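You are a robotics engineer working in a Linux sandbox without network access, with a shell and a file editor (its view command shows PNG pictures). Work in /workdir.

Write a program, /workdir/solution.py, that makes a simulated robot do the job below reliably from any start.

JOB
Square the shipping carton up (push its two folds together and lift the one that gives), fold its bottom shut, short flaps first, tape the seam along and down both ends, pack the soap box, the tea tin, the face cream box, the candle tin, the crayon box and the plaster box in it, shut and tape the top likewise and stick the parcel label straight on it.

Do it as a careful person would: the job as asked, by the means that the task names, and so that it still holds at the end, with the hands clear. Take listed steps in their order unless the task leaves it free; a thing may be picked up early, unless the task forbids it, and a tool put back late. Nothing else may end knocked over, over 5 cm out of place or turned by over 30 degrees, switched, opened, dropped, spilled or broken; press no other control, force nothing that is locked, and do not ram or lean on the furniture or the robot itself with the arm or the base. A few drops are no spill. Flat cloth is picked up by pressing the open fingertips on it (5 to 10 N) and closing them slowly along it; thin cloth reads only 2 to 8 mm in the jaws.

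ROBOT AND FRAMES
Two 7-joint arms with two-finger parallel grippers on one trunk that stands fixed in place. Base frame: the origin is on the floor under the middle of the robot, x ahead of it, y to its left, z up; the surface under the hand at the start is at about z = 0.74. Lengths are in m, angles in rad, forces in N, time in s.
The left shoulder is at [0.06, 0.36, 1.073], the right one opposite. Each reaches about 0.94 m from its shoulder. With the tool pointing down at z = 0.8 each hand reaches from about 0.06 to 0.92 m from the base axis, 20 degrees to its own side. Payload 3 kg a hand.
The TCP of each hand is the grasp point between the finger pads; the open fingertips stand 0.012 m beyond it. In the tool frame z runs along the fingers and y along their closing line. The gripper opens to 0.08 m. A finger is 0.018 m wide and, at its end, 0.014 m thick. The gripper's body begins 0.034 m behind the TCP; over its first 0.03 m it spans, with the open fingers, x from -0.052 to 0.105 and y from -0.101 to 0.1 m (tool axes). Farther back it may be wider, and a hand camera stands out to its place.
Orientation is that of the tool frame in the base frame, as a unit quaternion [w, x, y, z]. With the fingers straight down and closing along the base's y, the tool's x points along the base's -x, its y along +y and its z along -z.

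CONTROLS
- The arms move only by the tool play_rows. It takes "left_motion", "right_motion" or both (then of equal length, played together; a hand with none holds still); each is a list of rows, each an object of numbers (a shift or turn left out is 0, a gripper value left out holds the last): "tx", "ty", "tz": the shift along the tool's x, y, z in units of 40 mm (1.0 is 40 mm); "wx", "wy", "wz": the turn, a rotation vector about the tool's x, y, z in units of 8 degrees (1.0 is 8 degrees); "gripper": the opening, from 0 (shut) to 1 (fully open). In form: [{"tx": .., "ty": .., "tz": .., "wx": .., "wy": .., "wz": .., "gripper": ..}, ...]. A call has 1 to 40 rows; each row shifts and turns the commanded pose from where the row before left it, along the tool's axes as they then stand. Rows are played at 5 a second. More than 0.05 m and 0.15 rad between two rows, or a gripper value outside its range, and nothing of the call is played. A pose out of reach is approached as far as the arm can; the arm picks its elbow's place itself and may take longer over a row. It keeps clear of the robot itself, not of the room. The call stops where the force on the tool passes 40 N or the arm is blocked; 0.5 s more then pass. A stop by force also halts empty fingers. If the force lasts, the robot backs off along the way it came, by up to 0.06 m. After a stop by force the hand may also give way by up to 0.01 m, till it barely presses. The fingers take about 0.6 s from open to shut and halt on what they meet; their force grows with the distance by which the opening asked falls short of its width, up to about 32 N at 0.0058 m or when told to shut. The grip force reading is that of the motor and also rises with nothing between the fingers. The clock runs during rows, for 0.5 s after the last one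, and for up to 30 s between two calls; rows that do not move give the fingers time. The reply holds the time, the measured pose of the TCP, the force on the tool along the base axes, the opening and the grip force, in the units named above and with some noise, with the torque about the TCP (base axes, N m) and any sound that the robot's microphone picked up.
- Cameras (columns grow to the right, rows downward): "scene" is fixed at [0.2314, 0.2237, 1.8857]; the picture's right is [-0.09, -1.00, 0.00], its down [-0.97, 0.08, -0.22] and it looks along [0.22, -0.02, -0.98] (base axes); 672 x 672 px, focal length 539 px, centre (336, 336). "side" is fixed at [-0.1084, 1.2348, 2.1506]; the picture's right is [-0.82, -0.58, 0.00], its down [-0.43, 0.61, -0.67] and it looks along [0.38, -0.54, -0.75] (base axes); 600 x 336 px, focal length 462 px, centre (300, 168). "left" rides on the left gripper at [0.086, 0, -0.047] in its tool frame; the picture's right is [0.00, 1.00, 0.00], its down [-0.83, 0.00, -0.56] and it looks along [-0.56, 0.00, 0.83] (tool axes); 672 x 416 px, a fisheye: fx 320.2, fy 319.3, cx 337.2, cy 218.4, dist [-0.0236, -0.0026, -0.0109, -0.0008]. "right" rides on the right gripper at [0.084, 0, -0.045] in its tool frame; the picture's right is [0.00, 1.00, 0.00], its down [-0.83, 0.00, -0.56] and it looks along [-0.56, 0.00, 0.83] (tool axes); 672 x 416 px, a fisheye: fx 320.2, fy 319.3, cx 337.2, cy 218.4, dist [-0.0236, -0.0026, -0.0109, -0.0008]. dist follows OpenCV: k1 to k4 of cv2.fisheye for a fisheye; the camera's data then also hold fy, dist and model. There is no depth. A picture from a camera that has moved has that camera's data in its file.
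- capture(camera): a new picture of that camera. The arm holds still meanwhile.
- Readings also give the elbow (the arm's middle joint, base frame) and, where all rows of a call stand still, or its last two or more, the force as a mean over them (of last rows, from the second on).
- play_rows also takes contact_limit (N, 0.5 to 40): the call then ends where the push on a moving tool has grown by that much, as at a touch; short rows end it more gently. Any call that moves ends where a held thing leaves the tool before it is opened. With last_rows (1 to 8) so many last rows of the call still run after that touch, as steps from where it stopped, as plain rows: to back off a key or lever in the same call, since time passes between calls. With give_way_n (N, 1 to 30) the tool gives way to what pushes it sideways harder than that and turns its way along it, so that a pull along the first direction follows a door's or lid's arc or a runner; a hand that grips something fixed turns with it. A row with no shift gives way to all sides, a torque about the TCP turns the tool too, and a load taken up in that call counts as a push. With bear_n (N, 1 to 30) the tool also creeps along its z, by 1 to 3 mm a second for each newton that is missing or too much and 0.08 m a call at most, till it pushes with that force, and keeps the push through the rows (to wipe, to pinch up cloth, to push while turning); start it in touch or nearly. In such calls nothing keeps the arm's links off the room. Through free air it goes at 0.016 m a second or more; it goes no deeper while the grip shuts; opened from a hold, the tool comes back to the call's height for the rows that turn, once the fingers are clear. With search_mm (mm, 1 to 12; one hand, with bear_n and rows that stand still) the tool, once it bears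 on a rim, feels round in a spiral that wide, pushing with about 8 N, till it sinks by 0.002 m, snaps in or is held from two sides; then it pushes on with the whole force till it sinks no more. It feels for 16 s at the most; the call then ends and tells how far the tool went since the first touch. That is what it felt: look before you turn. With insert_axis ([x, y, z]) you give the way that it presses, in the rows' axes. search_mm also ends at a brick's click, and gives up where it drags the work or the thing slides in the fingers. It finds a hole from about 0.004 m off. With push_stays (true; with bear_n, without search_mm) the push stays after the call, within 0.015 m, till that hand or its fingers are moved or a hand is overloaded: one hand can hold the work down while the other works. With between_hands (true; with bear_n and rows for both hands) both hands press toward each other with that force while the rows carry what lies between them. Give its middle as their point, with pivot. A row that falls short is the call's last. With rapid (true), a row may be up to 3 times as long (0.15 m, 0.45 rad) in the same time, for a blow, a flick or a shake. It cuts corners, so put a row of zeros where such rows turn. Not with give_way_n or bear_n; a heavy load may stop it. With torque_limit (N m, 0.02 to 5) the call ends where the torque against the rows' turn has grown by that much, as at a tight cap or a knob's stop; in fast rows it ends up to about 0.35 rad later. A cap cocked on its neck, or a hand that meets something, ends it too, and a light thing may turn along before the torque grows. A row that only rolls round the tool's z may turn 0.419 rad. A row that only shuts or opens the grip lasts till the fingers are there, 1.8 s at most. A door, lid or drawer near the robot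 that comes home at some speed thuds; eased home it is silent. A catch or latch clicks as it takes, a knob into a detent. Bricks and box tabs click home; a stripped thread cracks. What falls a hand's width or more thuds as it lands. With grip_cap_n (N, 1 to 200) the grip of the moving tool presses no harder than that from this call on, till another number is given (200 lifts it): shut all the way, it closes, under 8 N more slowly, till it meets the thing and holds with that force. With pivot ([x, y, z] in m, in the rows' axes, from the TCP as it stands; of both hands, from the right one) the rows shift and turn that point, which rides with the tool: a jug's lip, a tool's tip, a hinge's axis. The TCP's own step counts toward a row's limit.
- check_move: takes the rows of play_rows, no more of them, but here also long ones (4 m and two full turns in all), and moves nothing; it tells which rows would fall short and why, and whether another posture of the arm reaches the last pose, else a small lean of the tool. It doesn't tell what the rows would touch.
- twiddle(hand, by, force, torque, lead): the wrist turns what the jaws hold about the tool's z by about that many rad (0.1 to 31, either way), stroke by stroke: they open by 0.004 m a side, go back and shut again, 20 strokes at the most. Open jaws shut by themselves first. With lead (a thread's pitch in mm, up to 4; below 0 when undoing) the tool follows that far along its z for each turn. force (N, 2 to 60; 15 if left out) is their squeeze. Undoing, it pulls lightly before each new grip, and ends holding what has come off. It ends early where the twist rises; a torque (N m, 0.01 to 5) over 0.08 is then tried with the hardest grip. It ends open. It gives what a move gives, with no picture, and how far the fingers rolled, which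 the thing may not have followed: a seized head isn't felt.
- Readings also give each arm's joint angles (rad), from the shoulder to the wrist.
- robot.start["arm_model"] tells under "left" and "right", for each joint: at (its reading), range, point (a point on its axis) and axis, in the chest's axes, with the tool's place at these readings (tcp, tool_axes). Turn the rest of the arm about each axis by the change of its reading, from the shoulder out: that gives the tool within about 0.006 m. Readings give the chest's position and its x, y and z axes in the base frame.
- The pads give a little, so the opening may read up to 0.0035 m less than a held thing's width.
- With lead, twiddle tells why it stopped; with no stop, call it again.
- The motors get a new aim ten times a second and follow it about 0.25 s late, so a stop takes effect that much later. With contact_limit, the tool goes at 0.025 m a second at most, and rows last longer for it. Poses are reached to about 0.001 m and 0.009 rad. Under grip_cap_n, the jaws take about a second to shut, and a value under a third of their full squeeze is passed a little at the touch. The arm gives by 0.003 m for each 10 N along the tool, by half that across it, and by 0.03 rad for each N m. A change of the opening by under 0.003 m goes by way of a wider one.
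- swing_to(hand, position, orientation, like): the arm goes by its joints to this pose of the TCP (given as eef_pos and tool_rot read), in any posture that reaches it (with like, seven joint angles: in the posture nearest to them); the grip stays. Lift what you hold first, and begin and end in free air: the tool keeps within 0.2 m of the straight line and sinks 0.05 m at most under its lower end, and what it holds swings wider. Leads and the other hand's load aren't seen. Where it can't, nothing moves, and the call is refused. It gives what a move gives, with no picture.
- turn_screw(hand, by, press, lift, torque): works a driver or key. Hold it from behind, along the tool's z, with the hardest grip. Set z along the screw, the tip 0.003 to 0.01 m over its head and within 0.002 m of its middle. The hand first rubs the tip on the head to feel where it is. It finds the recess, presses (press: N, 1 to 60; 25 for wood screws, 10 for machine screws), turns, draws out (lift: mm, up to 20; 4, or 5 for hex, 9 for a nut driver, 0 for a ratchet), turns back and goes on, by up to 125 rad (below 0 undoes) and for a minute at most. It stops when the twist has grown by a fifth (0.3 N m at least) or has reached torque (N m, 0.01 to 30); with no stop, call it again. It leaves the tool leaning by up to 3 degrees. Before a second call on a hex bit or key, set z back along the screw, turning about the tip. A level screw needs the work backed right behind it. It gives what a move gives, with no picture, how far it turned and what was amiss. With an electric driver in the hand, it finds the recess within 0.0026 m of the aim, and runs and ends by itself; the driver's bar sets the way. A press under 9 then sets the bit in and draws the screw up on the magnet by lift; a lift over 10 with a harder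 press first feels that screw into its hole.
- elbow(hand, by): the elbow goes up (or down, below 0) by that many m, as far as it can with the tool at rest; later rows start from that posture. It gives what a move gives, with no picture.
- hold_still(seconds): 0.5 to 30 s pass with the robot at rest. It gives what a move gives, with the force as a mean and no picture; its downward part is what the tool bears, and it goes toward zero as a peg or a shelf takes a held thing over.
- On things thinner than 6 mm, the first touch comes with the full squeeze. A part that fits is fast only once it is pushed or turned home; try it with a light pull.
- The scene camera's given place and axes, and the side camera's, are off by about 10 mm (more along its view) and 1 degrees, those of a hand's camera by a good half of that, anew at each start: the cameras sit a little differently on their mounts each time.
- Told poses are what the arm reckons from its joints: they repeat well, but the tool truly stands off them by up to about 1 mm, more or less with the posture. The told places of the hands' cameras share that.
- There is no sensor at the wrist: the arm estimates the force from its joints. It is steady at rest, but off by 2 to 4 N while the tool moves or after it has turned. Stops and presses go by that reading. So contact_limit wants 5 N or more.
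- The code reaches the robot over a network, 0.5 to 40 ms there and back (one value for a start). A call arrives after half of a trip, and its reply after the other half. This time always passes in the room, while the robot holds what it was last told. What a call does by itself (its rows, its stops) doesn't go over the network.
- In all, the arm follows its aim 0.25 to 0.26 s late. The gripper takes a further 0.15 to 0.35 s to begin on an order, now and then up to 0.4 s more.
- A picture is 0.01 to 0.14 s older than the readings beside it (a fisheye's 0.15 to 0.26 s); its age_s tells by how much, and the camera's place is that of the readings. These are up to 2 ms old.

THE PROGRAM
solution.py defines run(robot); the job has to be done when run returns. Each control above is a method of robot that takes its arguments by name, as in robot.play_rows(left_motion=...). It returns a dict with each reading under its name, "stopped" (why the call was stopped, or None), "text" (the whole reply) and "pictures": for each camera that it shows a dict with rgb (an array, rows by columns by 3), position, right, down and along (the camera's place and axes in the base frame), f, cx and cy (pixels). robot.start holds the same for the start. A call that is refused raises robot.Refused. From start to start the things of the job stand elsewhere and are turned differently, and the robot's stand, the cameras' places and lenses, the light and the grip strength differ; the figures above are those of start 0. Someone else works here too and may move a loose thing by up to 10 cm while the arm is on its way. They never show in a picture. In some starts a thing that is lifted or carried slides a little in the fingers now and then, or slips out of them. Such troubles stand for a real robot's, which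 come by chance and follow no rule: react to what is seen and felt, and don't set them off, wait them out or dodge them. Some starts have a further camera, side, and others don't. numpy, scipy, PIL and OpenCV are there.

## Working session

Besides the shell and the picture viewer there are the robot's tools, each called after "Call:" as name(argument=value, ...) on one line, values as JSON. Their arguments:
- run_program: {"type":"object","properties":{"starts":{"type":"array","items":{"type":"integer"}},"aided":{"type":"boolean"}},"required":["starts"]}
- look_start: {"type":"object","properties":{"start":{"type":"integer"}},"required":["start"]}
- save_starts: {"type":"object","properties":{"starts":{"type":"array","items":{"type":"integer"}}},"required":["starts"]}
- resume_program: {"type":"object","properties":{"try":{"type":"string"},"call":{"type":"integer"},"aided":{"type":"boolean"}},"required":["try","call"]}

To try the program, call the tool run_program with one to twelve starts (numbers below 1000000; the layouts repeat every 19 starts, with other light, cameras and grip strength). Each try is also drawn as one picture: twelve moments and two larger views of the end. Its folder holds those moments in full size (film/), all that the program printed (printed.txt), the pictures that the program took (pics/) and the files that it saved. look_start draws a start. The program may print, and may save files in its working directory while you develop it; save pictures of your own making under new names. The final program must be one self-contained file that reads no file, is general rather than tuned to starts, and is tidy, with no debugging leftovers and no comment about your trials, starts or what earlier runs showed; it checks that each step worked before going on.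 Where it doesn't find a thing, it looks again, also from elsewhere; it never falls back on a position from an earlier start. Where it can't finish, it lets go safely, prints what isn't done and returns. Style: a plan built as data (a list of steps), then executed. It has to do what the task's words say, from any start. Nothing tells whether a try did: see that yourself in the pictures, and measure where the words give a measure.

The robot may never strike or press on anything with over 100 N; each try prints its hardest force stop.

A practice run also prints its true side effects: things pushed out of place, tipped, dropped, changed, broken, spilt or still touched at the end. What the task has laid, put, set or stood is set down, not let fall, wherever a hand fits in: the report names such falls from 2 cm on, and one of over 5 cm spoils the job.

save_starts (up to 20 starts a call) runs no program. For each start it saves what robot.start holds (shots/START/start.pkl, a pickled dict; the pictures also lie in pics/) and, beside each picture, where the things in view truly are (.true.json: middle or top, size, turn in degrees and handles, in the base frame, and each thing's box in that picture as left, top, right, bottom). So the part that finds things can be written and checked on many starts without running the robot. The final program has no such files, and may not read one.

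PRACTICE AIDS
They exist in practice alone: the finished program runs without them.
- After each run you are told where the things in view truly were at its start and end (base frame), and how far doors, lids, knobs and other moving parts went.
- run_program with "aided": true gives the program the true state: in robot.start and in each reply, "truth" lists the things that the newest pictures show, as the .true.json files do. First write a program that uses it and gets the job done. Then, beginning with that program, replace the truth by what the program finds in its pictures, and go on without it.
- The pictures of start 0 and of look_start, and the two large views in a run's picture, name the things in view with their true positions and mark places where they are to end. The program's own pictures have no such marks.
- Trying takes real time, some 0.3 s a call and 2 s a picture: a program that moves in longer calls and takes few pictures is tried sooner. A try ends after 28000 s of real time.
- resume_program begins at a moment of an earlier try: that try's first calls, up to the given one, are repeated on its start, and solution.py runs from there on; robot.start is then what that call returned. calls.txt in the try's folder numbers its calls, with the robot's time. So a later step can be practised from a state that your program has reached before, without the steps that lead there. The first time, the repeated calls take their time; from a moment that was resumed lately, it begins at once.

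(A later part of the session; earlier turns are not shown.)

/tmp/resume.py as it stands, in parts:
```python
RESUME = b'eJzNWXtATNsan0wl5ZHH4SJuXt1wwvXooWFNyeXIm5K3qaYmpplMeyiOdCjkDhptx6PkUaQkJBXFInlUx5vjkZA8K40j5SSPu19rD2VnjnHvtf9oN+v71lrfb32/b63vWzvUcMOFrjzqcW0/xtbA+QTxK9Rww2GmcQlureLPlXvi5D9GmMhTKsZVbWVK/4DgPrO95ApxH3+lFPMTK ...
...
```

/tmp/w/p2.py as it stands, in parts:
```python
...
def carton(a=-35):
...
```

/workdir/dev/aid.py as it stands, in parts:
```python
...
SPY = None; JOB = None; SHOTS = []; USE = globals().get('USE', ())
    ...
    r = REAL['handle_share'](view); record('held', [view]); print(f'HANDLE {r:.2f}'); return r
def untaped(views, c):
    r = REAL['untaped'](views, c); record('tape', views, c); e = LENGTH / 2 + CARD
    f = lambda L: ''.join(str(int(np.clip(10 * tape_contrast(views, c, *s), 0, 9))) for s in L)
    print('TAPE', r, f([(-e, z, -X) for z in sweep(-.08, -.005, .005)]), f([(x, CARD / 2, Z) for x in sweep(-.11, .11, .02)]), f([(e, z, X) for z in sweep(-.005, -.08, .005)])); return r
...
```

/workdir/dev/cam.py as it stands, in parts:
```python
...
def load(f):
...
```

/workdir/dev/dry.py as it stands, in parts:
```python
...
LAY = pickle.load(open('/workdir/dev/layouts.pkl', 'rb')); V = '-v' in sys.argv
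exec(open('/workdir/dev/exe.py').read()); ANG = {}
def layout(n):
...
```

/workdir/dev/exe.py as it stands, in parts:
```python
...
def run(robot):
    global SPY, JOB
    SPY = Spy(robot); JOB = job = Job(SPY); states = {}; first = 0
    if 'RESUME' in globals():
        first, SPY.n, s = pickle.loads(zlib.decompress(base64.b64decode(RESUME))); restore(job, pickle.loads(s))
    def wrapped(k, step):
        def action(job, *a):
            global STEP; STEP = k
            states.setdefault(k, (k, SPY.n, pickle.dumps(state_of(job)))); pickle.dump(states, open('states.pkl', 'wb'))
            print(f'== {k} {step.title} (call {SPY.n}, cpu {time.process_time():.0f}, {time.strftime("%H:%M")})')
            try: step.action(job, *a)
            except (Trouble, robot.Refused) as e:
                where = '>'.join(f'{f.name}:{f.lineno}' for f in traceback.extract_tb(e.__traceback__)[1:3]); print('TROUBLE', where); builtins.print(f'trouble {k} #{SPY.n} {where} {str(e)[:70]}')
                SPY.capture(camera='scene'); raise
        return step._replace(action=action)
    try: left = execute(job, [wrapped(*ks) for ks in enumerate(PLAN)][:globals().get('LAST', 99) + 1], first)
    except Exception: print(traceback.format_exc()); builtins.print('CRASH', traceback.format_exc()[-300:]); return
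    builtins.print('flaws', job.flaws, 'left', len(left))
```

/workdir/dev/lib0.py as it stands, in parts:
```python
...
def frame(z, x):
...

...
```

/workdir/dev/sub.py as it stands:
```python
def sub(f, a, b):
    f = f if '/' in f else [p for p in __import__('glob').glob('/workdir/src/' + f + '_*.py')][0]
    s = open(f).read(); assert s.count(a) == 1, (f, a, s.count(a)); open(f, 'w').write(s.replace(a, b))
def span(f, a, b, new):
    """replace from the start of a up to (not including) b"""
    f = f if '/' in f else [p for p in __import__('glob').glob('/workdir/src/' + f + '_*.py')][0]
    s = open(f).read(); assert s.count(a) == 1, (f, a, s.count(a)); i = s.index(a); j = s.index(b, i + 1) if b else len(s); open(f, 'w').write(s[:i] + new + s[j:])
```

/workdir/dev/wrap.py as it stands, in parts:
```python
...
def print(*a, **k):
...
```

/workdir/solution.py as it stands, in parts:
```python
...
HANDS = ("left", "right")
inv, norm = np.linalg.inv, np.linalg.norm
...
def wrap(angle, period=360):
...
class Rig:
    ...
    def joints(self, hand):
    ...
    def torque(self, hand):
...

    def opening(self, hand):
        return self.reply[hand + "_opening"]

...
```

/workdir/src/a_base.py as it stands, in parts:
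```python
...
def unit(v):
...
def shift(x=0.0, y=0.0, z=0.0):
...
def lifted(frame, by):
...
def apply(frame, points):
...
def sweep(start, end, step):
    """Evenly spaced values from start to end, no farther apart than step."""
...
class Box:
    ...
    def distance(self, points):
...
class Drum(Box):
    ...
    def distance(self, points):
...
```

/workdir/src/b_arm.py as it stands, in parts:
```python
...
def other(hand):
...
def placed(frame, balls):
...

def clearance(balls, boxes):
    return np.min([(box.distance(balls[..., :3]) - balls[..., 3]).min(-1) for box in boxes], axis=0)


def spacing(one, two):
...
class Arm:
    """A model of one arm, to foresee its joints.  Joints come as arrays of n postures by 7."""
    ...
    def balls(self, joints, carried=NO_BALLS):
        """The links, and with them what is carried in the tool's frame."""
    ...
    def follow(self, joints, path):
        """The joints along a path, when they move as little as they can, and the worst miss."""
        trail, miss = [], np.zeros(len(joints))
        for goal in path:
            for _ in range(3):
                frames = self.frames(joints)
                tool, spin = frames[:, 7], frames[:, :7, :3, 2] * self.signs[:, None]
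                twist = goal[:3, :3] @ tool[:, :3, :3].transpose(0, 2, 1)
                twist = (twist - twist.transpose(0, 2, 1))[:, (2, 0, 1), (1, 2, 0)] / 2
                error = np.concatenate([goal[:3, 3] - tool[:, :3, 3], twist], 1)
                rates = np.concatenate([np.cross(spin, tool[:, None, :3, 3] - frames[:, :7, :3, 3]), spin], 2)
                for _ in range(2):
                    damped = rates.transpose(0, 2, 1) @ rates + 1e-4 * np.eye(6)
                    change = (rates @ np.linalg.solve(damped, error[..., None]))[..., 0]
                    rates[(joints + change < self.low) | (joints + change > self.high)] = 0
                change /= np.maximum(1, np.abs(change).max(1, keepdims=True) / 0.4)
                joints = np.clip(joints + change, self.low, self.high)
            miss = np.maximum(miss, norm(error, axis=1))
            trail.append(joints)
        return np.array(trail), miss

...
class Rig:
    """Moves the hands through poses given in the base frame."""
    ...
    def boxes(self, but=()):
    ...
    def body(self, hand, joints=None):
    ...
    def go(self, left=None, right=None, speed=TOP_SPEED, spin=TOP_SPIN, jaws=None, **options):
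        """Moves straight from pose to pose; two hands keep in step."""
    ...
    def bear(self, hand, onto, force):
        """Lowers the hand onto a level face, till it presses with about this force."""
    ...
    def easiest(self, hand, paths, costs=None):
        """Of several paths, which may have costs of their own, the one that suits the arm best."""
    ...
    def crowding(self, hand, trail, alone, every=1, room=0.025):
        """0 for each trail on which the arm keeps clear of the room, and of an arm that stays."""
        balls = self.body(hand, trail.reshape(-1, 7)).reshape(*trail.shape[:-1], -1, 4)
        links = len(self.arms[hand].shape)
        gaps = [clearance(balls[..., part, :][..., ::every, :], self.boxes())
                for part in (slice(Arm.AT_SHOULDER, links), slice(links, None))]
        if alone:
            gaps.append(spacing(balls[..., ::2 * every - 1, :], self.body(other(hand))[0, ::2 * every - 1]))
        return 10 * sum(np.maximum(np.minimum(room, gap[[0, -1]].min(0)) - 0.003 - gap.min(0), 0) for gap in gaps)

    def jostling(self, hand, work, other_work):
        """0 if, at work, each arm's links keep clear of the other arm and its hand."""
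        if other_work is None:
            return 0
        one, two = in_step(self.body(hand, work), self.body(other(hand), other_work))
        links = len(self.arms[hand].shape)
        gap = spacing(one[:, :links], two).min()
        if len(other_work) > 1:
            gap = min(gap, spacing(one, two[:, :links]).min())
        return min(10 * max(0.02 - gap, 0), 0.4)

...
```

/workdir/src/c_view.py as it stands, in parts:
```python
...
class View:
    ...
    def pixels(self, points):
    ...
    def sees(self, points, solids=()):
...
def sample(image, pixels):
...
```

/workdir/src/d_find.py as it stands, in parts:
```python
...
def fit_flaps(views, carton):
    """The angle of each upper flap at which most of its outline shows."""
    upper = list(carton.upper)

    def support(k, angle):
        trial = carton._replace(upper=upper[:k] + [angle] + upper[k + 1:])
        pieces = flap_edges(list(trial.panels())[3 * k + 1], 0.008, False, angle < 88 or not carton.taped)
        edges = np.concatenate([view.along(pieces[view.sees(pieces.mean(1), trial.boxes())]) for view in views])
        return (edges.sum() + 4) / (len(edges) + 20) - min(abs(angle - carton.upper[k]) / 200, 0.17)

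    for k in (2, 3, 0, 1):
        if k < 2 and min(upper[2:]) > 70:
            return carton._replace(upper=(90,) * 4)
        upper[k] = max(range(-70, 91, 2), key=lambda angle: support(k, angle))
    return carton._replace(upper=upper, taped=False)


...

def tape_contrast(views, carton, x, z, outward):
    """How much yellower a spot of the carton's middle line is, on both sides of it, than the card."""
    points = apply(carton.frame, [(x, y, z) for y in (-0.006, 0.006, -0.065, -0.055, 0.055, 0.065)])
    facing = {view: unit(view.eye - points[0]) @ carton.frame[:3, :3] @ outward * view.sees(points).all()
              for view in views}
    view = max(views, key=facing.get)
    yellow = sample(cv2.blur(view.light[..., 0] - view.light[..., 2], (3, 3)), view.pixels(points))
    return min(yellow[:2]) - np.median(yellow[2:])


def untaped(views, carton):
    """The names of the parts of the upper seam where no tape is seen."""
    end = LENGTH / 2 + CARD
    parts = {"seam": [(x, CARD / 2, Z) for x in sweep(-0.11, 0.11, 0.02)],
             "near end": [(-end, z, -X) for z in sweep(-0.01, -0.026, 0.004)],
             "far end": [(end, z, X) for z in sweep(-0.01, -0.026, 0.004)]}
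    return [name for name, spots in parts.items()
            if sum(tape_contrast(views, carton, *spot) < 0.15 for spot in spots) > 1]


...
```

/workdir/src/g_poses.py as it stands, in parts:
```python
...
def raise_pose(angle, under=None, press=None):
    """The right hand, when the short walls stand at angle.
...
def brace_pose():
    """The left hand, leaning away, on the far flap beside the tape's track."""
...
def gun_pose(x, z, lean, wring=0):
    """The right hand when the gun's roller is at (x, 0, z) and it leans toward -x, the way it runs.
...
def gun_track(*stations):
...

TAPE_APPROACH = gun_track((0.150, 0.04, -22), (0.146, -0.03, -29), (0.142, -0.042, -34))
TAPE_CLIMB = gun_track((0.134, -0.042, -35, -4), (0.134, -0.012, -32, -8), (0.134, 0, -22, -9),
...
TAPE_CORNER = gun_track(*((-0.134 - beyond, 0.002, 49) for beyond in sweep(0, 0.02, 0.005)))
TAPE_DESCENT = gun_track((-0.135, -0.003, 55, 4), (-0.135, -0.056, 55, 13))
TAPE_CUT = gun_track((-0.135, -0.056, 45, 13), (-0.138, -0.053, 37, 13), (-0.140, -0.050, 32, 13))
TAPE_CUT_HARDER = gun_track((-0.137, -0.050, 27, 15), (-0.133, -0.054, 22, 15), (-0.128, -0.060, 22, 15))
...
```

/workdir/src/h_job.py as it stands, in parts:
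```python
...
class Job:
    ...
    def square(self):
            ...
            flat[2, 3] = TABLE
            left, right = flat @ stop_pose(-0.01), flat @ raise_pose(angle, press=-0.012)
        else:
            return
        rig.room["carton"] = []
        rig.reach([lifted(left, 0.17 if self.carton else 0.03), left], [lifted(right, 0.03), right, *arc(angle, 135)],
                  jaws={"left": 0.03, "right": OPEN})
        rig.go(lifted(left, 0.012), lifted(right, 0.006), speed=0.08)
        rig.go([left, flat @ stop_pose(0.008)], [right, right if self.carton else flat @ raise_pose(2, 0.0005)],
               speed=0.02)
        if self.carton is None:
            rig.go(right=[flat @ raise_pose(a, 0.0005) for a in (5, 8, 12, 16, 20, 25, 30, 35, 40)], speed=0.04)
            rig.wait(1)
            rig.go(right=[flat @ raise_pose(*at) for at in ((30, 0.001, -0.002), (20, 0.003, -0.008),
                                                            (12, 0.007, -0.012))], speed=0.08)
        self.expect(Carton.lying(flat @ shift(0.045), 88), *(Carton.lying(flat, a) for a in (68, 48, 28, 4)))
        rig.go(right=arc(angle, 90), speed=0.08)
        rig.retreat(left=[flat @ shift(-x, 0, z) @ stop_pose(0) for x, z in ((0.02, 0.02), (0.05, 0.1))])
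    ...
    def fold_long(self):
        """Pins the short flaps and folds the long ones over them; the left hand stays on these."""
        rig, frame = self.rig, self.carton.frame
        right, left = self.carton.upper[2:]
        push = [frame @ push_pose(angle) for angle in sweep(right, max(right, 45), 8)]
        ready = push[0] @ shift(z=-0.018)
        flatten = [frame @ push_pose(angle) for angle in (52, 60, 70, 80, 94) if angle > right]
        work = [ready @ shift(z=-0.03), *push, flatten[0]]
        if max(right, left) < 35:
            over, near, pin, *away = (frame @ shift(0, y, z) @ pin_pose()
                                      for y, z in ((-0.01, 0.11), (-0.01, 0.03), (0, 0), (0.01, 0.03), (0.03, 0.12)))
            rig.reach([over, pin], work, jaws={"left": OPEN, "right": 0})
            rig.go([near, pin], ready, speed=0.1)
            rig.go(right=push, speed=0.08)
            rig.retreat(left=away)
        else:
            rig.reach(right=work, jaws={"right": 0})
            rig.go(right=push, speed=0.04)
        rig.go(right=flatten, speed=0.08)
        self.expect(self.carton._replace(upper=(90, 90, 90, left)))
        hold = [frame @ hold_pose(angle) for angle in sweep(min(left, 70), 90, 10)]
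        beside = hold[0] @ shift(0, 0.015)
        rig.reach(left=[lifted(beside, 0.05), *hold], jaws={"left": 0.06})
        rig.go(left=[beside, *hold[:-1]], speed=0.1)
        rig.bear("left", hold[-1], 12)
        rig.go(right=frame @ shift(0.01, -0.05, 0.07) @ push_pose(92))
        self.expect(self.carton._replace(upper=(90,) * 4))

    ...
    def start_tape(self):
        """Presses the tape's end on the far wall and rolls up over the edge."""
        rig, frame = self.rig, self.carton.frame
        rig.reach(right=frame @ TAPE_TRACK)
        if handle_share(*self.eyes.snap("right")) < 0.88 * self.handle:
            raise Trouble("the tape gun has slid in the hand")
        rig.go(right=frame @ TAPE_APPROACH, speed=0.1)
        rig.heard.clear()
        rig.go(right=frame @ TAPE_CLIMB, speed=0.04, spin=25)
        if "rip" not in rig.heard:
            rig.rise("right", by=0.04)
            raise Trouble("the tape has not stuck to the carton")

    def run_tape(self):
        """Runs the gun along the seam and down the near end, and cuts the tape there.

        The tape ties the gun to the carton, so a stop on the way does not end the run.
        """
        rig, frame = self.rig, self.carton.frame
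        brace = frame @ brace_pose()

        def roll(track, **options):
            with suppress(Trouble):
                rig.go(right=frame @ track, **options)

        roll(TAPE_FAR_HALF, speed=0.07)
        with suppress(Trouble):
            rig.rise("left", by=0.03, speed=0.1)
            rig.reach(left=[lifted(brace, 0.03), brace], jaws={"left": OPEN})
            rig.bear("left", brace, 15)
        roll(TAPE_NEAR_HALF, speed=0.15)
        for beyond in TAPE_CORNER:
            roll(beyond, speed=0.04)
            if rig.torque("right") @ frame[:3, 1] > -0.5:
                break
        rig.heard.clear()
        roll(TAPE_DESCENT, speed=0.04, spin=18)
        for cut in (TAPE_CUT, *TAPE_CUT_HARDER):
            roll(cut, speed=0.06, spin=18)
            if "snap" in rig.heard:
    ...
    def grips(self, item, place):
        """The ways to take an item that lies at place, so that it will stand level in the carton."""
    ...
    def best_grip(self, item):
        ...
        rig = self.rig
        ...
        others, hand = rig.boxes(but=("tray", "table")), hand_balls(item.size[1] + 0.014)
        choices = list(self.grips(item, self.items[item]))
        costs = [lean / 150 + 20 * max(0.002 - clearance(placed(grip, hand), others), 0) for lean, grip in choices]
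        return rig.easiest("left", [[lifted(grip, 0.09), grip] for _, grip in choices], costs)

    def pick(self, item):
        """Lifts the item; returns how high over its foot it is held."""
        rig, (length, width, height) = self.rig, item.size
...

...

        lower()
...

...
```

```bash
cd /workdir; python3 - <<'E'
exec(open('dev/sub.py').read())
span('d', 'def tape_contrast', 'def untaped', '''def tape_contrast(views, carton, x, z, outward):
    """How much warmer in colour a spot of the carton's middle line is, on both sides of it, than the card."""
    points = apply(carton.frame, [(x, y, z) for y in (-0.006, 0.006, -0.065, -0.055, 0.055, 0.065)])
    warmths = [sample(cv2.blur(view.light, (3, 3)), view.pixels(points)) @ (2, -1, -1) for view in views
               if view.sees(points).all() and unit(view.eye - points[0]) @ carton.frame[:3, :3] @ outward > 0.1]
    return max((min(warmth[:2]) - np.median(warmth[2:]) for warmth in warmths), default=np.nan)


''')
sub('d', '"""The names of the parts of the upper seam where no tape is seen."""', '"""The names of the parts of the upper seam that are seen to be bare."""')
sub('d', 'range(-70, 91, 2)', 'range(-90, 91, 2)')
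sub('b', '''def clearance(balls, boxes):
    return np.min([(box.distance(balls[..., :3]) - balls[..., 3]).min(-1) for box in boxes], axis=0)
''', '''def clearances(balls, boxes):
    return np.min([box.distance(balls[..., :3]) for box in boxes], axis=0) - balls[..., 3]


def clearance(balls, boxes):
    return clearances(balls, boxes).min(-1)
''')
span('b', '''        links = len(self.arms[hand].shape)
        gaps = [clearance(balls[..., part''', '    def jostling', '''        links = len(self.arms[hand].shape)
        parts = [clearances(balls[..., part, :][..., ::every, :], self.boxes())
                 for part in (slice(Arm.AT_SHOULDER, links), slice(links, None))]
        if alone:
            parts.append(spacing(balls[..., ::2 * every - 1, :], self.body(other(hand))[0, ::2 * every - 1])[..., None])

        def shortfall(gaps):
            ends = gaps[[0, -1]].min(0)
            wanted = np.minimum(ends, np.clip(ends.min(-1, keepdims=True), 0.003, room))
            return np.maximum(wanted - 0.003 - gaps.min(0), 0).max(-1)

        return 10 * sum(map(shortfall, parts))

''')
sub('b', '"""0 for each trail on which the arm keeps clear of the room, and of an arm that stays."""', '"""0 for each trail that keeps as clear of the room, and of an arm that stays, as its ends allow."""')
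span('h', '        choices = list(self.grips(', '    def pick(', '''        choices = list(self.grips(item, self.items[item]))
        swept = np.array([[placed(lifted(grip, z), hand) for z in sweep(0, 0.09, 0.02)] for _, grip in choices])
        costs = [lean / 150 + 20 * max(0.002 - gaps.min(), 0) for (lean, _), gaps in zip(choices, clearance(swept, others))]
        return rig.easiest("left", [[lifted(grip, 0.09), grip] for _, grip in choices], costs)

''')
sub('h', '''raise_pose(2, 0.0005)],
               speed=0.02)''', '''raise_pose(2, 0.0005)],
               speed=0.01)''')
span('g', 'TAPE_APPROACH =', 'TAPE_CUT =', '''TAPE_APPROACH = gun_track((0.150, 0.04, -22), (0.146, -0.03, -29), (0.142, -0.047, -34))
TAPE_CLIMB = gun_track((0.134, -0.047, -35, -8), (0.134, -0.012, -32, -10), (0.134, 0, -22, -10),
                       (0.131, 0.009, -8, -10), (0.120, 0.011, 0, -7))
TAPE_TOUCH = gun_pose(0.116, 0.012, 0, -4)
TAPE_FAR_HALF = gun_track((0.10, 0.009, -2, -4), (0.08, 0.009, -8, -2), (0.05, 0.009, -17, -1), (0.02, 0.009, -25))
TAPE_NEAR_HALF = gun_track(*((0.02 - 0.147 * k, 0.009, 72 * k - 25) for k in sweep(0.08, 1, 0.08)))
TAPE_DESCENT = gun_track((-0.137, 0.002, 49), (-0.139, -0.008, 53), (-0.136, -0.018, 55, 2), (-0.135, -0.034, 55, 9),
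                         (-0.135, -0.056, 55, 13))
''')
sub('g', '''TAPE_NEAR_HALF,
                             TAPE_CORNER[:2], TAPE_DESCENT,''', '''TAPE_NEAR_HALF,
                             TAPE_DESCENT,''')
span('h', '''        brace = frame @ brace_pose()
''', '''        roll(TAPE_FAR_HALF''', '''        brace = frame @ brace_pose()
        rig.bear("right", frame @ TAPE_TOUCH, 10)
        felt = shift(rig.aim["right"][2, 3] - (frame @ TAPE_TOUCH)[2, 3] + 0.003)

        def roll(track, **options):
            with suppress(Trouble):
                rig.go(right=frame @ track @ felt, **options)

''')
span('h', '        for beyond in TAPE_CORNER', '        rig.heard.clear()\n        roll(TAPE_DESCENT', '')
sub('h', 'rig.bear("left", hold[-1], 12)', 'rig.bear("left", hold[-1], 16)')
E
grep -n "torque" src/*.py
cat > /tmp/x.py <<'E'
_go = Rig.go
def _slow_go(self, left=None, right=None, **k):
    if STEP in (9, 10, 29, 30) and left is None and np.ndim(right) == 3 and len(right) < 8:
        for r in right: _go(self, None, r, **k)
        return True
    return _go(self, left, right, **k)
Rig.go = _slow_go
E
dev/res 053_start2 9 12 /tmp/x.py
```

```text
src/b_arm.py:196:    def torque(self, hand):
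src/b_arm.py:197:        return vec(*self.reply[hand + "_torque"])
call 126
2259 solution.py
```

```bash
cd /workdir; cat > dev/res <<'E'
#!/bin/bash
# res "run:first:last run:first:last ..." [extra parts] -> solution.py for resume_program
cd /workdir; spec=$1; shift
python3 - <<P
import pickle, zlib, base64, glob
all = []
for s in "$spec".split():
    d, k, last = s.split(':'); d = d.replace('_', '_start') if 'start' not in d else d
    e = pickle.load(open(f'runs/{d}/states.pkl', 'rb'))[int(k)]; all.append((*e, int(last))); print(d, 'call', e[1])
open('/tmp/resume.py', 'w').write(f"RESUME = {base64.b64encode(zlib.compress(pickle.dumps(all)))!r}\n")
P
./build dev/wrap.py dev/aid.py dev/exe.py /tmp/resume.py "$@"
E
python3 - <<'E'
exec(open('dev/sub.py').read())
sub('/workdir/dev/exe.py', "first, SPY.n, s = pickle.loads(zlib.decompress(base64.b64decode(RESUME))); restore", "first, SPY.n, s, globals()['LAST'] = min(pickle.loads(zlib.decompress(base64.b64decode(RESUME))), key=lambda e: sum(norm(pickle.loads(e[2])['joints'][h] - job.rig.joints(h)) for h in HANDS)); restore")
span('b', '    def torque(', '    def opening(', '')
E
dev/res "053_2:9:12 053_4:9:12" /tmp/x.py
```

```text
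053_start2 call 126
053_start4 call 107
2255 solution.py
```

Call:
resume_program(try="053_start2", call=126, aided=true)

```text
start 2: the program ran to its end; ended at 288 s after 47 calls; force stops 1, the hardest at 40 N; side effects: none; picture: runs/054_start2/film.png
truly, at the start (base frame, m): shipping carton middle [0.635, 0.01, 0.742], turned -85.0 degrees; soap box middle [0.483, 0.234, 0.758], turned 100.0 degrees; shipping carton inside top [0.591, 0.006, 0.828], turned -85.0 degrees; tea tin middle [0.471, 0.333, 0.765], turned 117.0 degrees; face cream box middle [0.46, 0.432, 0.765], turned 93.0 degrees; candle tin middle [0.568, 0.244, 0.761], turned 62.0 degrees; crayon box middle [0.557, 0.343, 0.754], turned 95.0 degrees; plaster box middle [0.545, 0.442, 0.757], turned 101.0 degrees; parcel label middle [0.625, -0.524, 0.815], turned -88.0 degrees; shipping carton front bottom flap middle [0.542, 0.001, 0.742], turned to 0.0 degrees (shut 90.0, open 0.0); shipping carton left bottom flap middle [0.542, 0.037, 0.749], turned to 0.0 degrees (shut 90.0, open 0.0); shipping carton back bottom flap middle [0.558, -0.168, 0.752], turned to 0.0 degrees (shut 90.0, open 0.0); picking tray middle [0.514, 0.338, 0.747], turned 97.0 degrees; shipping carton left wall middle [0.632, 0.045, 0.749], turned to 2.0 degrees (shut 90.0, open 0.0); shipping carton back wall middle [0.651, -0.159, 0.752], turned to 178.0 degrees (shut 90.0, open 0.0); shipping carton left top flap middle [0.722, 0.054, 0.749], turned to 0.0 degrees (shut 90.0, open 0.0)
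truly, at the end (base frame, m): shipping carton middle [0.567, 0.095, 0.876], turned 176.0 degrees; soap box middle [0.483, 0.234, 0.758], turned 100.0 degrees; shipping carton inside top [0.562, 0.009, 0.921], turned 176.0 degrees; tea tin middle [0.471, 0.333, 0.765], turned 117.0 degrees; face cream box middle [0.46, 0.432, 0.765], turned 93.0 degrees; candle tin middle [0.568, 0.244, 0.761], turned 62.0 degrees; crayon box middle [0.557, 0.343, 0.754], turned 95.0 degrees; plaster box middle [0.545, 0.442, 0.757], turned 101.0 degrees; parcel label middle [0.625, -0.524, 0.815], turned -88.0 degrees; shipping carton left bottom flap middle [0.639, 0.004, 0.923], turned to 89.9 degrees (shut 90.0, open 0.0); shipping carton left wall middle [0.682, 0.001, 0.876], turned to 89.3 degrees (shut 90.0, open 0.0); shipping carton front bottom flap middle [0.564, 0.052, 0.927], turned to 90.2 degrees (shut 90.0, open 0.0); shipping carton right bottom flap middle [0.482, 0.013, 0.923], turned to 89.9 degrees (shut 90.0, open 0.0); shipping carton back bottom flap middle [0.557, -0.035, 0.927], turned to 90.2 degrees (shut 90.0, open 0.0); shipping carton right wall middle [0.439, 0.016, 0.876], turned to 89.3 degrees (shut 90.0, open 0.0); shipping carton back wall middle [0.554, -0.078, 0.876], turned to 90.7 degrees (shut 90.0, open 0.0)
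truly, parts that move: shipping carton front bottom flap turns from 90 (shut) to 0 (open) degrees: 0 at the start, -2.4 to 90.3 on the way, 90.2 at the end; shipping carton left bottom flap turns from 90 (shut) to 0 (open) degrees: 0 at the start, 0 to 125.7 on the way, 89.9 at the end; shipping carton back bottom flap turns from 90 (shut) to 0 (open) degrees: 0 at the start, -1.2 to 90.3 on the way, 90.2 at the end; shipping carton left wall turns from 90 (shut) to 0 (open) degrees: 2 at the start, 2 to 135 on the way, 89.3 at the end; shipping carton back wall turns from 90 (shut) to 0 (open) degrees: 178 at the start, 45 to 178 on the way, 90.7 at the end; shipping carton left top flap turns from 90 (shut) to 0 (open) degrees: 0 at the start, 0 to 0 on the way, 0 at the end; shipping carton front top flap turns from 90 (shut) to 0 (open) degrees: 0 at the start, -1.4 to 4.7 on the way, 0.6 at the end; shipping carton back top flap turns from 90 (shut) to 0 (open) degrees: 0 at the start, -1.5 to 4 on the way, 1.2 at the end
flaws [] left 0
```

Call:
resume_program(try="053_start4", call=107, aided=true)

```text
start 4: the program ran to its end; ended at 268 s after 50 calls; force stops 0; side effects: none; picture: runs/055_start4/film.png
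truly, at the start (base frame, m): shipping carton middle [0.602, 0.167, 0.742], turned -97.0 degrees; soap box middle [0.665, 0.49, 0.758], turned 11.0 degrees; shipping carton inside top [0.558, 0.173, 0.828], turned -97.0 degrees; tea tin middle [0.764, 0.504, 0.765], turned 28.0 degrees; face cream box middle [0.863, 0.518, 0.765], turned 4.0 degrees; candle tin middle [0.677, 0.405, 0.761], turned -27.0 degrees; crayon box middle [0.776, 0.419, 0.754], turned 6.0 degrees; plaster box middle [0.875, 0.433, 0.757], turned 12.0 degrees; parcel label middle [0.722, -0.429, 0.815], turned -79.0 degrees; shipping carton back wall middle [0.582, -0.001, 0.752], turned to 178.0 degrees (shut 90.0, open 0.0); shipping carton back bottom flap middle [0.488, 0.01, 0.752], turned to 0.0 degrees (shut 90.0, open 0.0); shipping carton right bottom flap middle [0.488, -0.025, 0.745], turned to -0.0 degrees (shut 90.0, open 0.0); shipping carton back top flap middle [0.675, -0.012, 0.752], turned to 0.0 degrees (shut 90.0, open 0.0); shipping carton front bottom flap middle [0.509, 0.179, 0.742], turned to 0.0 degrees (shut 90.0, open 0.0); shipping carton left wall middle [0.606, 0.202, 0.749], turned to 2.0 degrees (shut 90.0, open 0.0); shipping carton front top flap middle [0.695, 0.156, 0.742], turned to 0.0 degrees (shut 90.0, open 0.0)
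truly, at the end (base frame, m): shipping carton middle [0.573, 0.12, 0.876], turned 180.0 degrees; soap box middle [0.665, 0.49, 0.758], turned 11.0 degrees; shipping carton inside top [0.573, 0.034, 0.921], turned 180.0 degrees; tea tin middle [0.764, 0.504, 0.765], turned 28.0 degrees; face cream box middle [0.863, 0.518, 0.765], turned 4.0 degrees; candle tin middle [0.677, 0.405, 0.761], turned -27.0 degrees; crayon box middle [0.776, 0.419, 0.754], turned 6.0 degrees; plaster box middle [0.875, 0.433, 0.757], turned 12.0 degrees; parcel label middle [0.722, -0.429, 0.815], turned -79.0 degrees; shipping carton left bottom flap middle [0.651, 0.034, 0.923], turned to 90.0 degrees (shut 90.0, open 0.0); shipping carton left wall middle [0.694, 0.033, 0.876], turned to 89.6 degrees (shut 90.0, open 0.0); shipping carton front bottom flap middle [0.573, 0.077, 0.927], turned to 90.3 degrees (shut 90.0, open 0.0); shipping carton right bottom flap middle [0.494, 0.034, 0.923], turned to 90.0 degrees (shut 90.0, open 0.0); shipping carton back bottom flap middle [0.572, -0.01, 0.927], turned to 90.1 degrees (shut 90.0, open 0.0); shipping carton right wall middle [0.451, 0.034, 0.876], turned to 89.6 degrees (shut 90.0, open 0.0); shipping carton back wall middle [0.572, -0.053, 0.876], turned to 90.4 degrees (shut 90.0, open 0.0)
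truly, parts that move: shipping carton back wall turns from 90 (shut) to 0 (open) degrees: 178 at the start, 45 to 178 on the way, 90.4 at the end; shipping carton back bottom flap turns from 90 (shut) to 0 (open) degrees: 0 at the start, -1.5 to 90.3 on the way, 90.1 at the end; shipping carton right bottom flap turns from 90 (shut) to 0 (open) degrees: -0 at the start, -0 to 126.6 on the way, 90 at the end; shipping carton back top flap turns from 90 (shut) to 0 (open) degrees: 0 at the start, -0.6 to 1.3 on the way, 1 at the end; shipping carton front bottom flap turns from 90 (shut) to 0 (open) degrees: 0 at the start, -2.5 to 90.3 on the way, 90.3 at the end; shipping carton left wall turns from 90 (shut) to 0 (open) degrees: 2 at the start, 2 to 135 on the way, 89.6 at the end; shipping carton front top flap turns from 90 (shut) to 0 (open) degrees: 0 at the start, -2 to 1.6 on the way, -0.9 at the end; shipping carton left bottom flap turns from 90 (shut) to 0 (open) degrees: 0 at the start, 0 to 125.6 on the way, 90 at the end
flaws [] left 0
```

```bash
cd /workdir; dev/lg "05[45]" 9 10; grep -h "TAPE\|CARTON" runs/05[45]*/log.txt
```

```text
--- 054_start2
== 9 start the tape on the bottom's far end (call 126,cpu 0,06:10)
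 #127 play23 t=226.5 R(.813,-.001,1.138) F(-1,-2,-11) o21.9 M-.2 | C=567,91,876,176,90 bluet@r=38,-1,-21,17,-5 
HANDLE .71
 #130 play1 t=228.4 R(.813,-.000,1.138) F(-0,-2,-10) o21.9 M-.2 | 
 #131 play5 t=229.9 R(.829,-.001,1.054) F(0,-4,-9) o21.9 M-.2 | 
 #132 play2 t=230.8 R(.837,-.001,1.026) F(-1,-2,-11) o21.9 M-.5 | 
 #133 play2 t=231.7 R(.834,-.003,1.024) F(4,-2,-10) o24.0 M-1.1 | bluet@r=37,-4,-20,24,-6 heard: rip 
 #134 play6 t=233.4 R(.826,-.002,1.066) F(3,-3,-12) o24.9 M-.9 | bluet@r=37,-6,-20,27,-6 heard: rip 
 #135 play6 t=235.1 R(.798,.001,1.099) F(5,-3,-10) o24.9 M-.8 | heard: rip 
 #136 play7 t=237.2 R(.750,.004,1.127) F(-0,-2,-11) o21.9 M-.3 | bluet@r=36,0,-19,18,-8 
 #137 play5 t=238.7 R(.713,.007,1.136) F(1,-4,-9) o21.9 M-.1 | 
== 10 tape the bottom's seam and near end (call 137,cpu 1,06:10)
 #138 play1 t=239.4 R(.708,.007,1.140) F(1,-3,-10) o21.9 M-.1 | 
 #139 play2 t=240.3 R(.708,.007,1.136) F(1,-2,-4) o21.9 M.1 | heard: rip 
 #140 play1 t=241.0 R(.708,.007,1.136) F(2,-3,-1) o21.9 M.1 | 
 #141 play1 t=241.7 R(.699,.007,1.134) F(1,-3,-2) o21.9 M.0 | 
 #142 play1 t=242.4 R(.699,.007,1.130) F(0,-3,-2) o21.9 M.1 | heard: rip 
 #143 play1 t=243.1 R(.698,.008,1.118) F(1,-3,-1) o21.9 M.3 | 
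 #144 play2 t=244.0 R(.692,.007,1.103) F(0,-3,-2) o21.9 M.6 | heard: rip 
 #145 play2 t=244.9 L(.505,.021,.965) F(1,0,-0) o59.7 | 
 #146 play16 t=248.7 L(.564,.073,.975) F(5,-2,1) o79.8 | 
 #147 play2 t=249.7 L(.564,.073,.949) F(6,-2,-0) o79.8 | 
 #148 play2 t=250.6 L(.564,.074,.944) F(6,-3,3) o79.8 | 
 #149 play2 t=251.5 L(.564,.074,.944) F(4,-2,14) o79.8 | 
 #150 play20 t=256.0 R(.312,.032,1.093) F(-1,-1,-6) o21.9 M.2 | C=567,93,876,176,90 bluet@r=38,1,-17,17,-11 heard: rip,rip,rip 
 #151 play3 t=257.1 R(.298,.034,1.083) F(1,-2,-7) o21.9 M.2 | 
 #152 play3 t=258.2 R(.286,.034,1.063) F(-0,-1,-7) o21.9 M.3 | 
 #153 play2 t=259.1 R(.283,.035,1.048) F(-3,-0,-6) o22.2 M.8 | 
 #154 play3 t=260.2 R(.284,.034,1.032) F(-4,-0,-5) o24.6 M.9 | bluet@r=36,6,-16,9,-12 heard: rip 
 #155 play3 t=261.3 R(.284,.034,1.010) F(-4,-2,-7) o26.1 M1.0 | bluet@r=36,7,-16,5,-13 
 #156 play3 t=262.4 R(.311,.032,1.033) F(-4,-1,-8) o26.1 M.8 | 
 #157 play3 t=263.5 R(.331,.031,1.050) F(-6,-1,-8) o26.1 M.8 | heard: snap 
 #158 play2 t=264.4 R(.345,.030,1.060) F(-4,-1,-9) o26.1 M.9 | 
 #159 play1 t=265.1 R(.325,.031,1.061) F(1,-2,-6) o23.4 M.2 | bluet@r=35,4,-17,12,-10 
 #160 play4 t=266.4 R(.353,.029,1.161) F(0,-0,-9) o22.2 M.1 | bluet@r=35,1,-17,17,-10 
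 #161 play3 t=267.7 L(.567,.134,1.024) F(5,-1,1) o79.8 | ftf=1 C=567,95,876,176,90 
--- 055_start4
== 9 start the tape on the bottom's far end (call 107,cpu 0,06:16)
WAY right .10 swings 0
 #108 play23 t=206.1 R(.819,.022,1.136) F(-0,2,-8) o21.9 M.3 | C=572,114,876,175,90 bluet@r=44,0,-17,18,-16 
HANDLE .40
 #111 play1 t=208.0 R(.818,.022,1.137) F(1,1,-7) o21.9 M.3 | 
 #112 play5 t=209.5 R(.834,.021,1.053) F(-0,3,-5) o21.9 M.2 | 
 #113 play2 t=210.4 R(.843,.021,1.025) F(-2,2,-4) o21.9 M.1 | 
 #114 play2 t=211.3 R(.841,.018,1.023) F(8,1,-6) o22.8 M-.9 | bluet@r=44,-2,-17,21,-16 heard: rip 
 #115 play6 t=213.1 R(.834,.018,1.066) F(10,2,-4) o23.5 M-.9 | heard: rip 
 #116 play6 t=214.8 R(.803,.024,1.097) F(0,2,-6) o21.9 M.3 | bluet@r=43,-0,-17,18,-16 heard: rip 
 #117 play7 t=216.7 R(.756,.027,1.125) F(1,1,-6) o21.9 M.2 | 
 #118 play5 t=218.2 R(.719,.031,1.134) F(0,1,-7) o21.9 M.2 | 
== 10 tape the bottom's seam and near end (call 118,cpu 5,06:17)
 #119 play1 t=218.9 R(.715,.030,1.139) F(0,0,-8) o21.9 M.4 | 
 #120 play2 t=219.8 R(.714,.031,1.133) F(-1,0,-6) o21.9 M.3 | 
 #121 play2 t=220.7 R(.715,.032,1.131) F(-1,1,-5) o21.9 M.3 | 
 #122 play1 t=221.4 R(.715,.032,1.129) F(-0,1,-4) o21.9 M.4 | 
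 #123 play1 t=222.2 R(.714,.032,1.129) F(1,1,2) o21.9 M.5 | 
 #124 play1 t=222.9 R(.705,.032,1.127) F(0,1,2) o21.9 M.6 | heard: rip 
 #125 play1 t=223.6 R(.704,.032,1.123) F(1,2,3) o21.9 M.7 | 
 #126 play1 t=224.3 R(.702,.032,1.111) F(-0,2,4) o21.9 M.9 | heard: rip 
 #127 play2 t=225.2 R(.695,.033,1.097) F(2,0,3) o21.9 M1.1 | 
 #128 play2 t=226.1 L(.506,.041,.962) F(1,1,-2) o60.0 | 
 #129 play12 t=229.1 L(.570,.101,.975) F(-2,1,0) o80.0 | 
 #130 play2 t=230.0 L(.570,.101,.948) F(-1,3,-1) o80.0 | 
 #131 play2 t=230.9 L(.570,.101,.944) F(-0,4,4) o80.0 | 
 #132 play2 t=231.8 L(.570,.101,.944) F(-3,4,11) o80.0 | 
 #133 play1 t=232.5 L(.570,.101,.944) F(-4,4,13) o80.0 | 
 #134 play13 t=235.6 R(.322,.064,1.091) F(-2,1,0) o21.9 M.3 | heard: rip,rip 
 #135 play3 t=236.7 R(.308,.065,1.078) F(-0,0,-5) o21.9 M.5 | 
 #136 play3 t=237.9 R(.297,.066,1.060) F(2,-1,-5) o21.9 M.6 | 
 #137 play2 t=238.8 R(.293,.067,1.046) F(-4,1,-7) o21.9 M1.2 | heard: rip 
 #138 play2 t=239.7 R(.293,.067,1.030) F(-10,1,-4) o23.7 M1.5 | C=574,115,876,176,90 bluet@r=43,6,-15,13,-15 
 #139 play3 t=240.8 R(.294,.066,1.008) F(-10,1,-7) o24.2 M1.5 | C=575,119,876,180,90 heard: rip 
 #140 play3 t=241.9 R(.320,.065,1.030) F(-10,-1,-8) o24.2 M1.6 | 
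 #141 play3 t=243.0 R(.340,.063,1.046) F(-8,0,-7) o24.2 M1.6 | heard: snap 
 #142 play2 t=243.9 R(.353,.061,1.056) F(-7,0,-10) o24.4 M1.6 | 
 #143 play1 t=244.8 R(.336,.063,1.056) F(1,-0,-7) o22.5 M.4 | bluet@r=42,3,-16,15,-14 
 #144 play4 t=246.1 R(.362,.060,1.157) F(-1,-0,-8) o22.3 M.5 | 
 #145 play3 t=247.2 L(.574,.161,1.025) F(-0,4,-1) o80.0 | C=573,120,876,180,90 
CARTON (0.560,0.008,-3) sk 1 [90 90 90 90] moved [6. 1.] err [-0. -1.] 1 0 0
TAPE [] 0000244445445555 999999999999 8888888887610000
CARTON (0.572,0.036,-0) sk -2 [90 90 90 90] moved [11.  4.] err [-1.  2.] 0 -2 0
TAPE [] 0000024444444444 999999999999 4888777740000000
```

```bash
cd /workdir; python3 - <<'E'
exec(open('dev/sub.py').read())
sub('g', '(0.142, -0.047, -34)', '(0.142, -0.053, -34)')
sub('g', '(0.134, -0.047, -35, -8)', '(0.133, -0.053, -35, -8)')
sub('h', 'rig.bear("left", brace, 15)', 'rig.bear("left", brace, 20)')
sub('b', '''        for _ in range(3):
            missing''', '''        for _ in range(5):
            missing''')
E
./build dev/wrap.py dev/aid.py dev/exe.py
cat > dev/sum <<'E'
#!/bin/bash
# sum run_glob : notable lines
for d in /workdir/runs/$1*; do echo "--- $(basename $d)"; awk '/^== /{k=$2} /STOP|^TAPE|NOT SEEN|False|^LABEL|thud/{print k": "$0; next} /^CARTON/{s=$0; sub(/.*moved \[ */,"",s); if (s+0>14) print k": "$0; next} /^HANDLE/{h=h" "$2} /^INSIDE/{i=i" "$2} /^FINGERS/{f=f" "$2$3} /^WAY/{if ($3>.25) print k": "$1,$2,$3,$5} END{print "H"h" I"i" F"f}' $d/log.txt | sed -e 's/\([^0-9]\)0\.\([0-9]\)/\1.\2/g; s/ (the readings.*//; s/  */ /g; s/: the force on the tool passed its limit//' | cut -c1-190; done
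E
chmod +x dev/sum
```

```text
2247 solution.py
```

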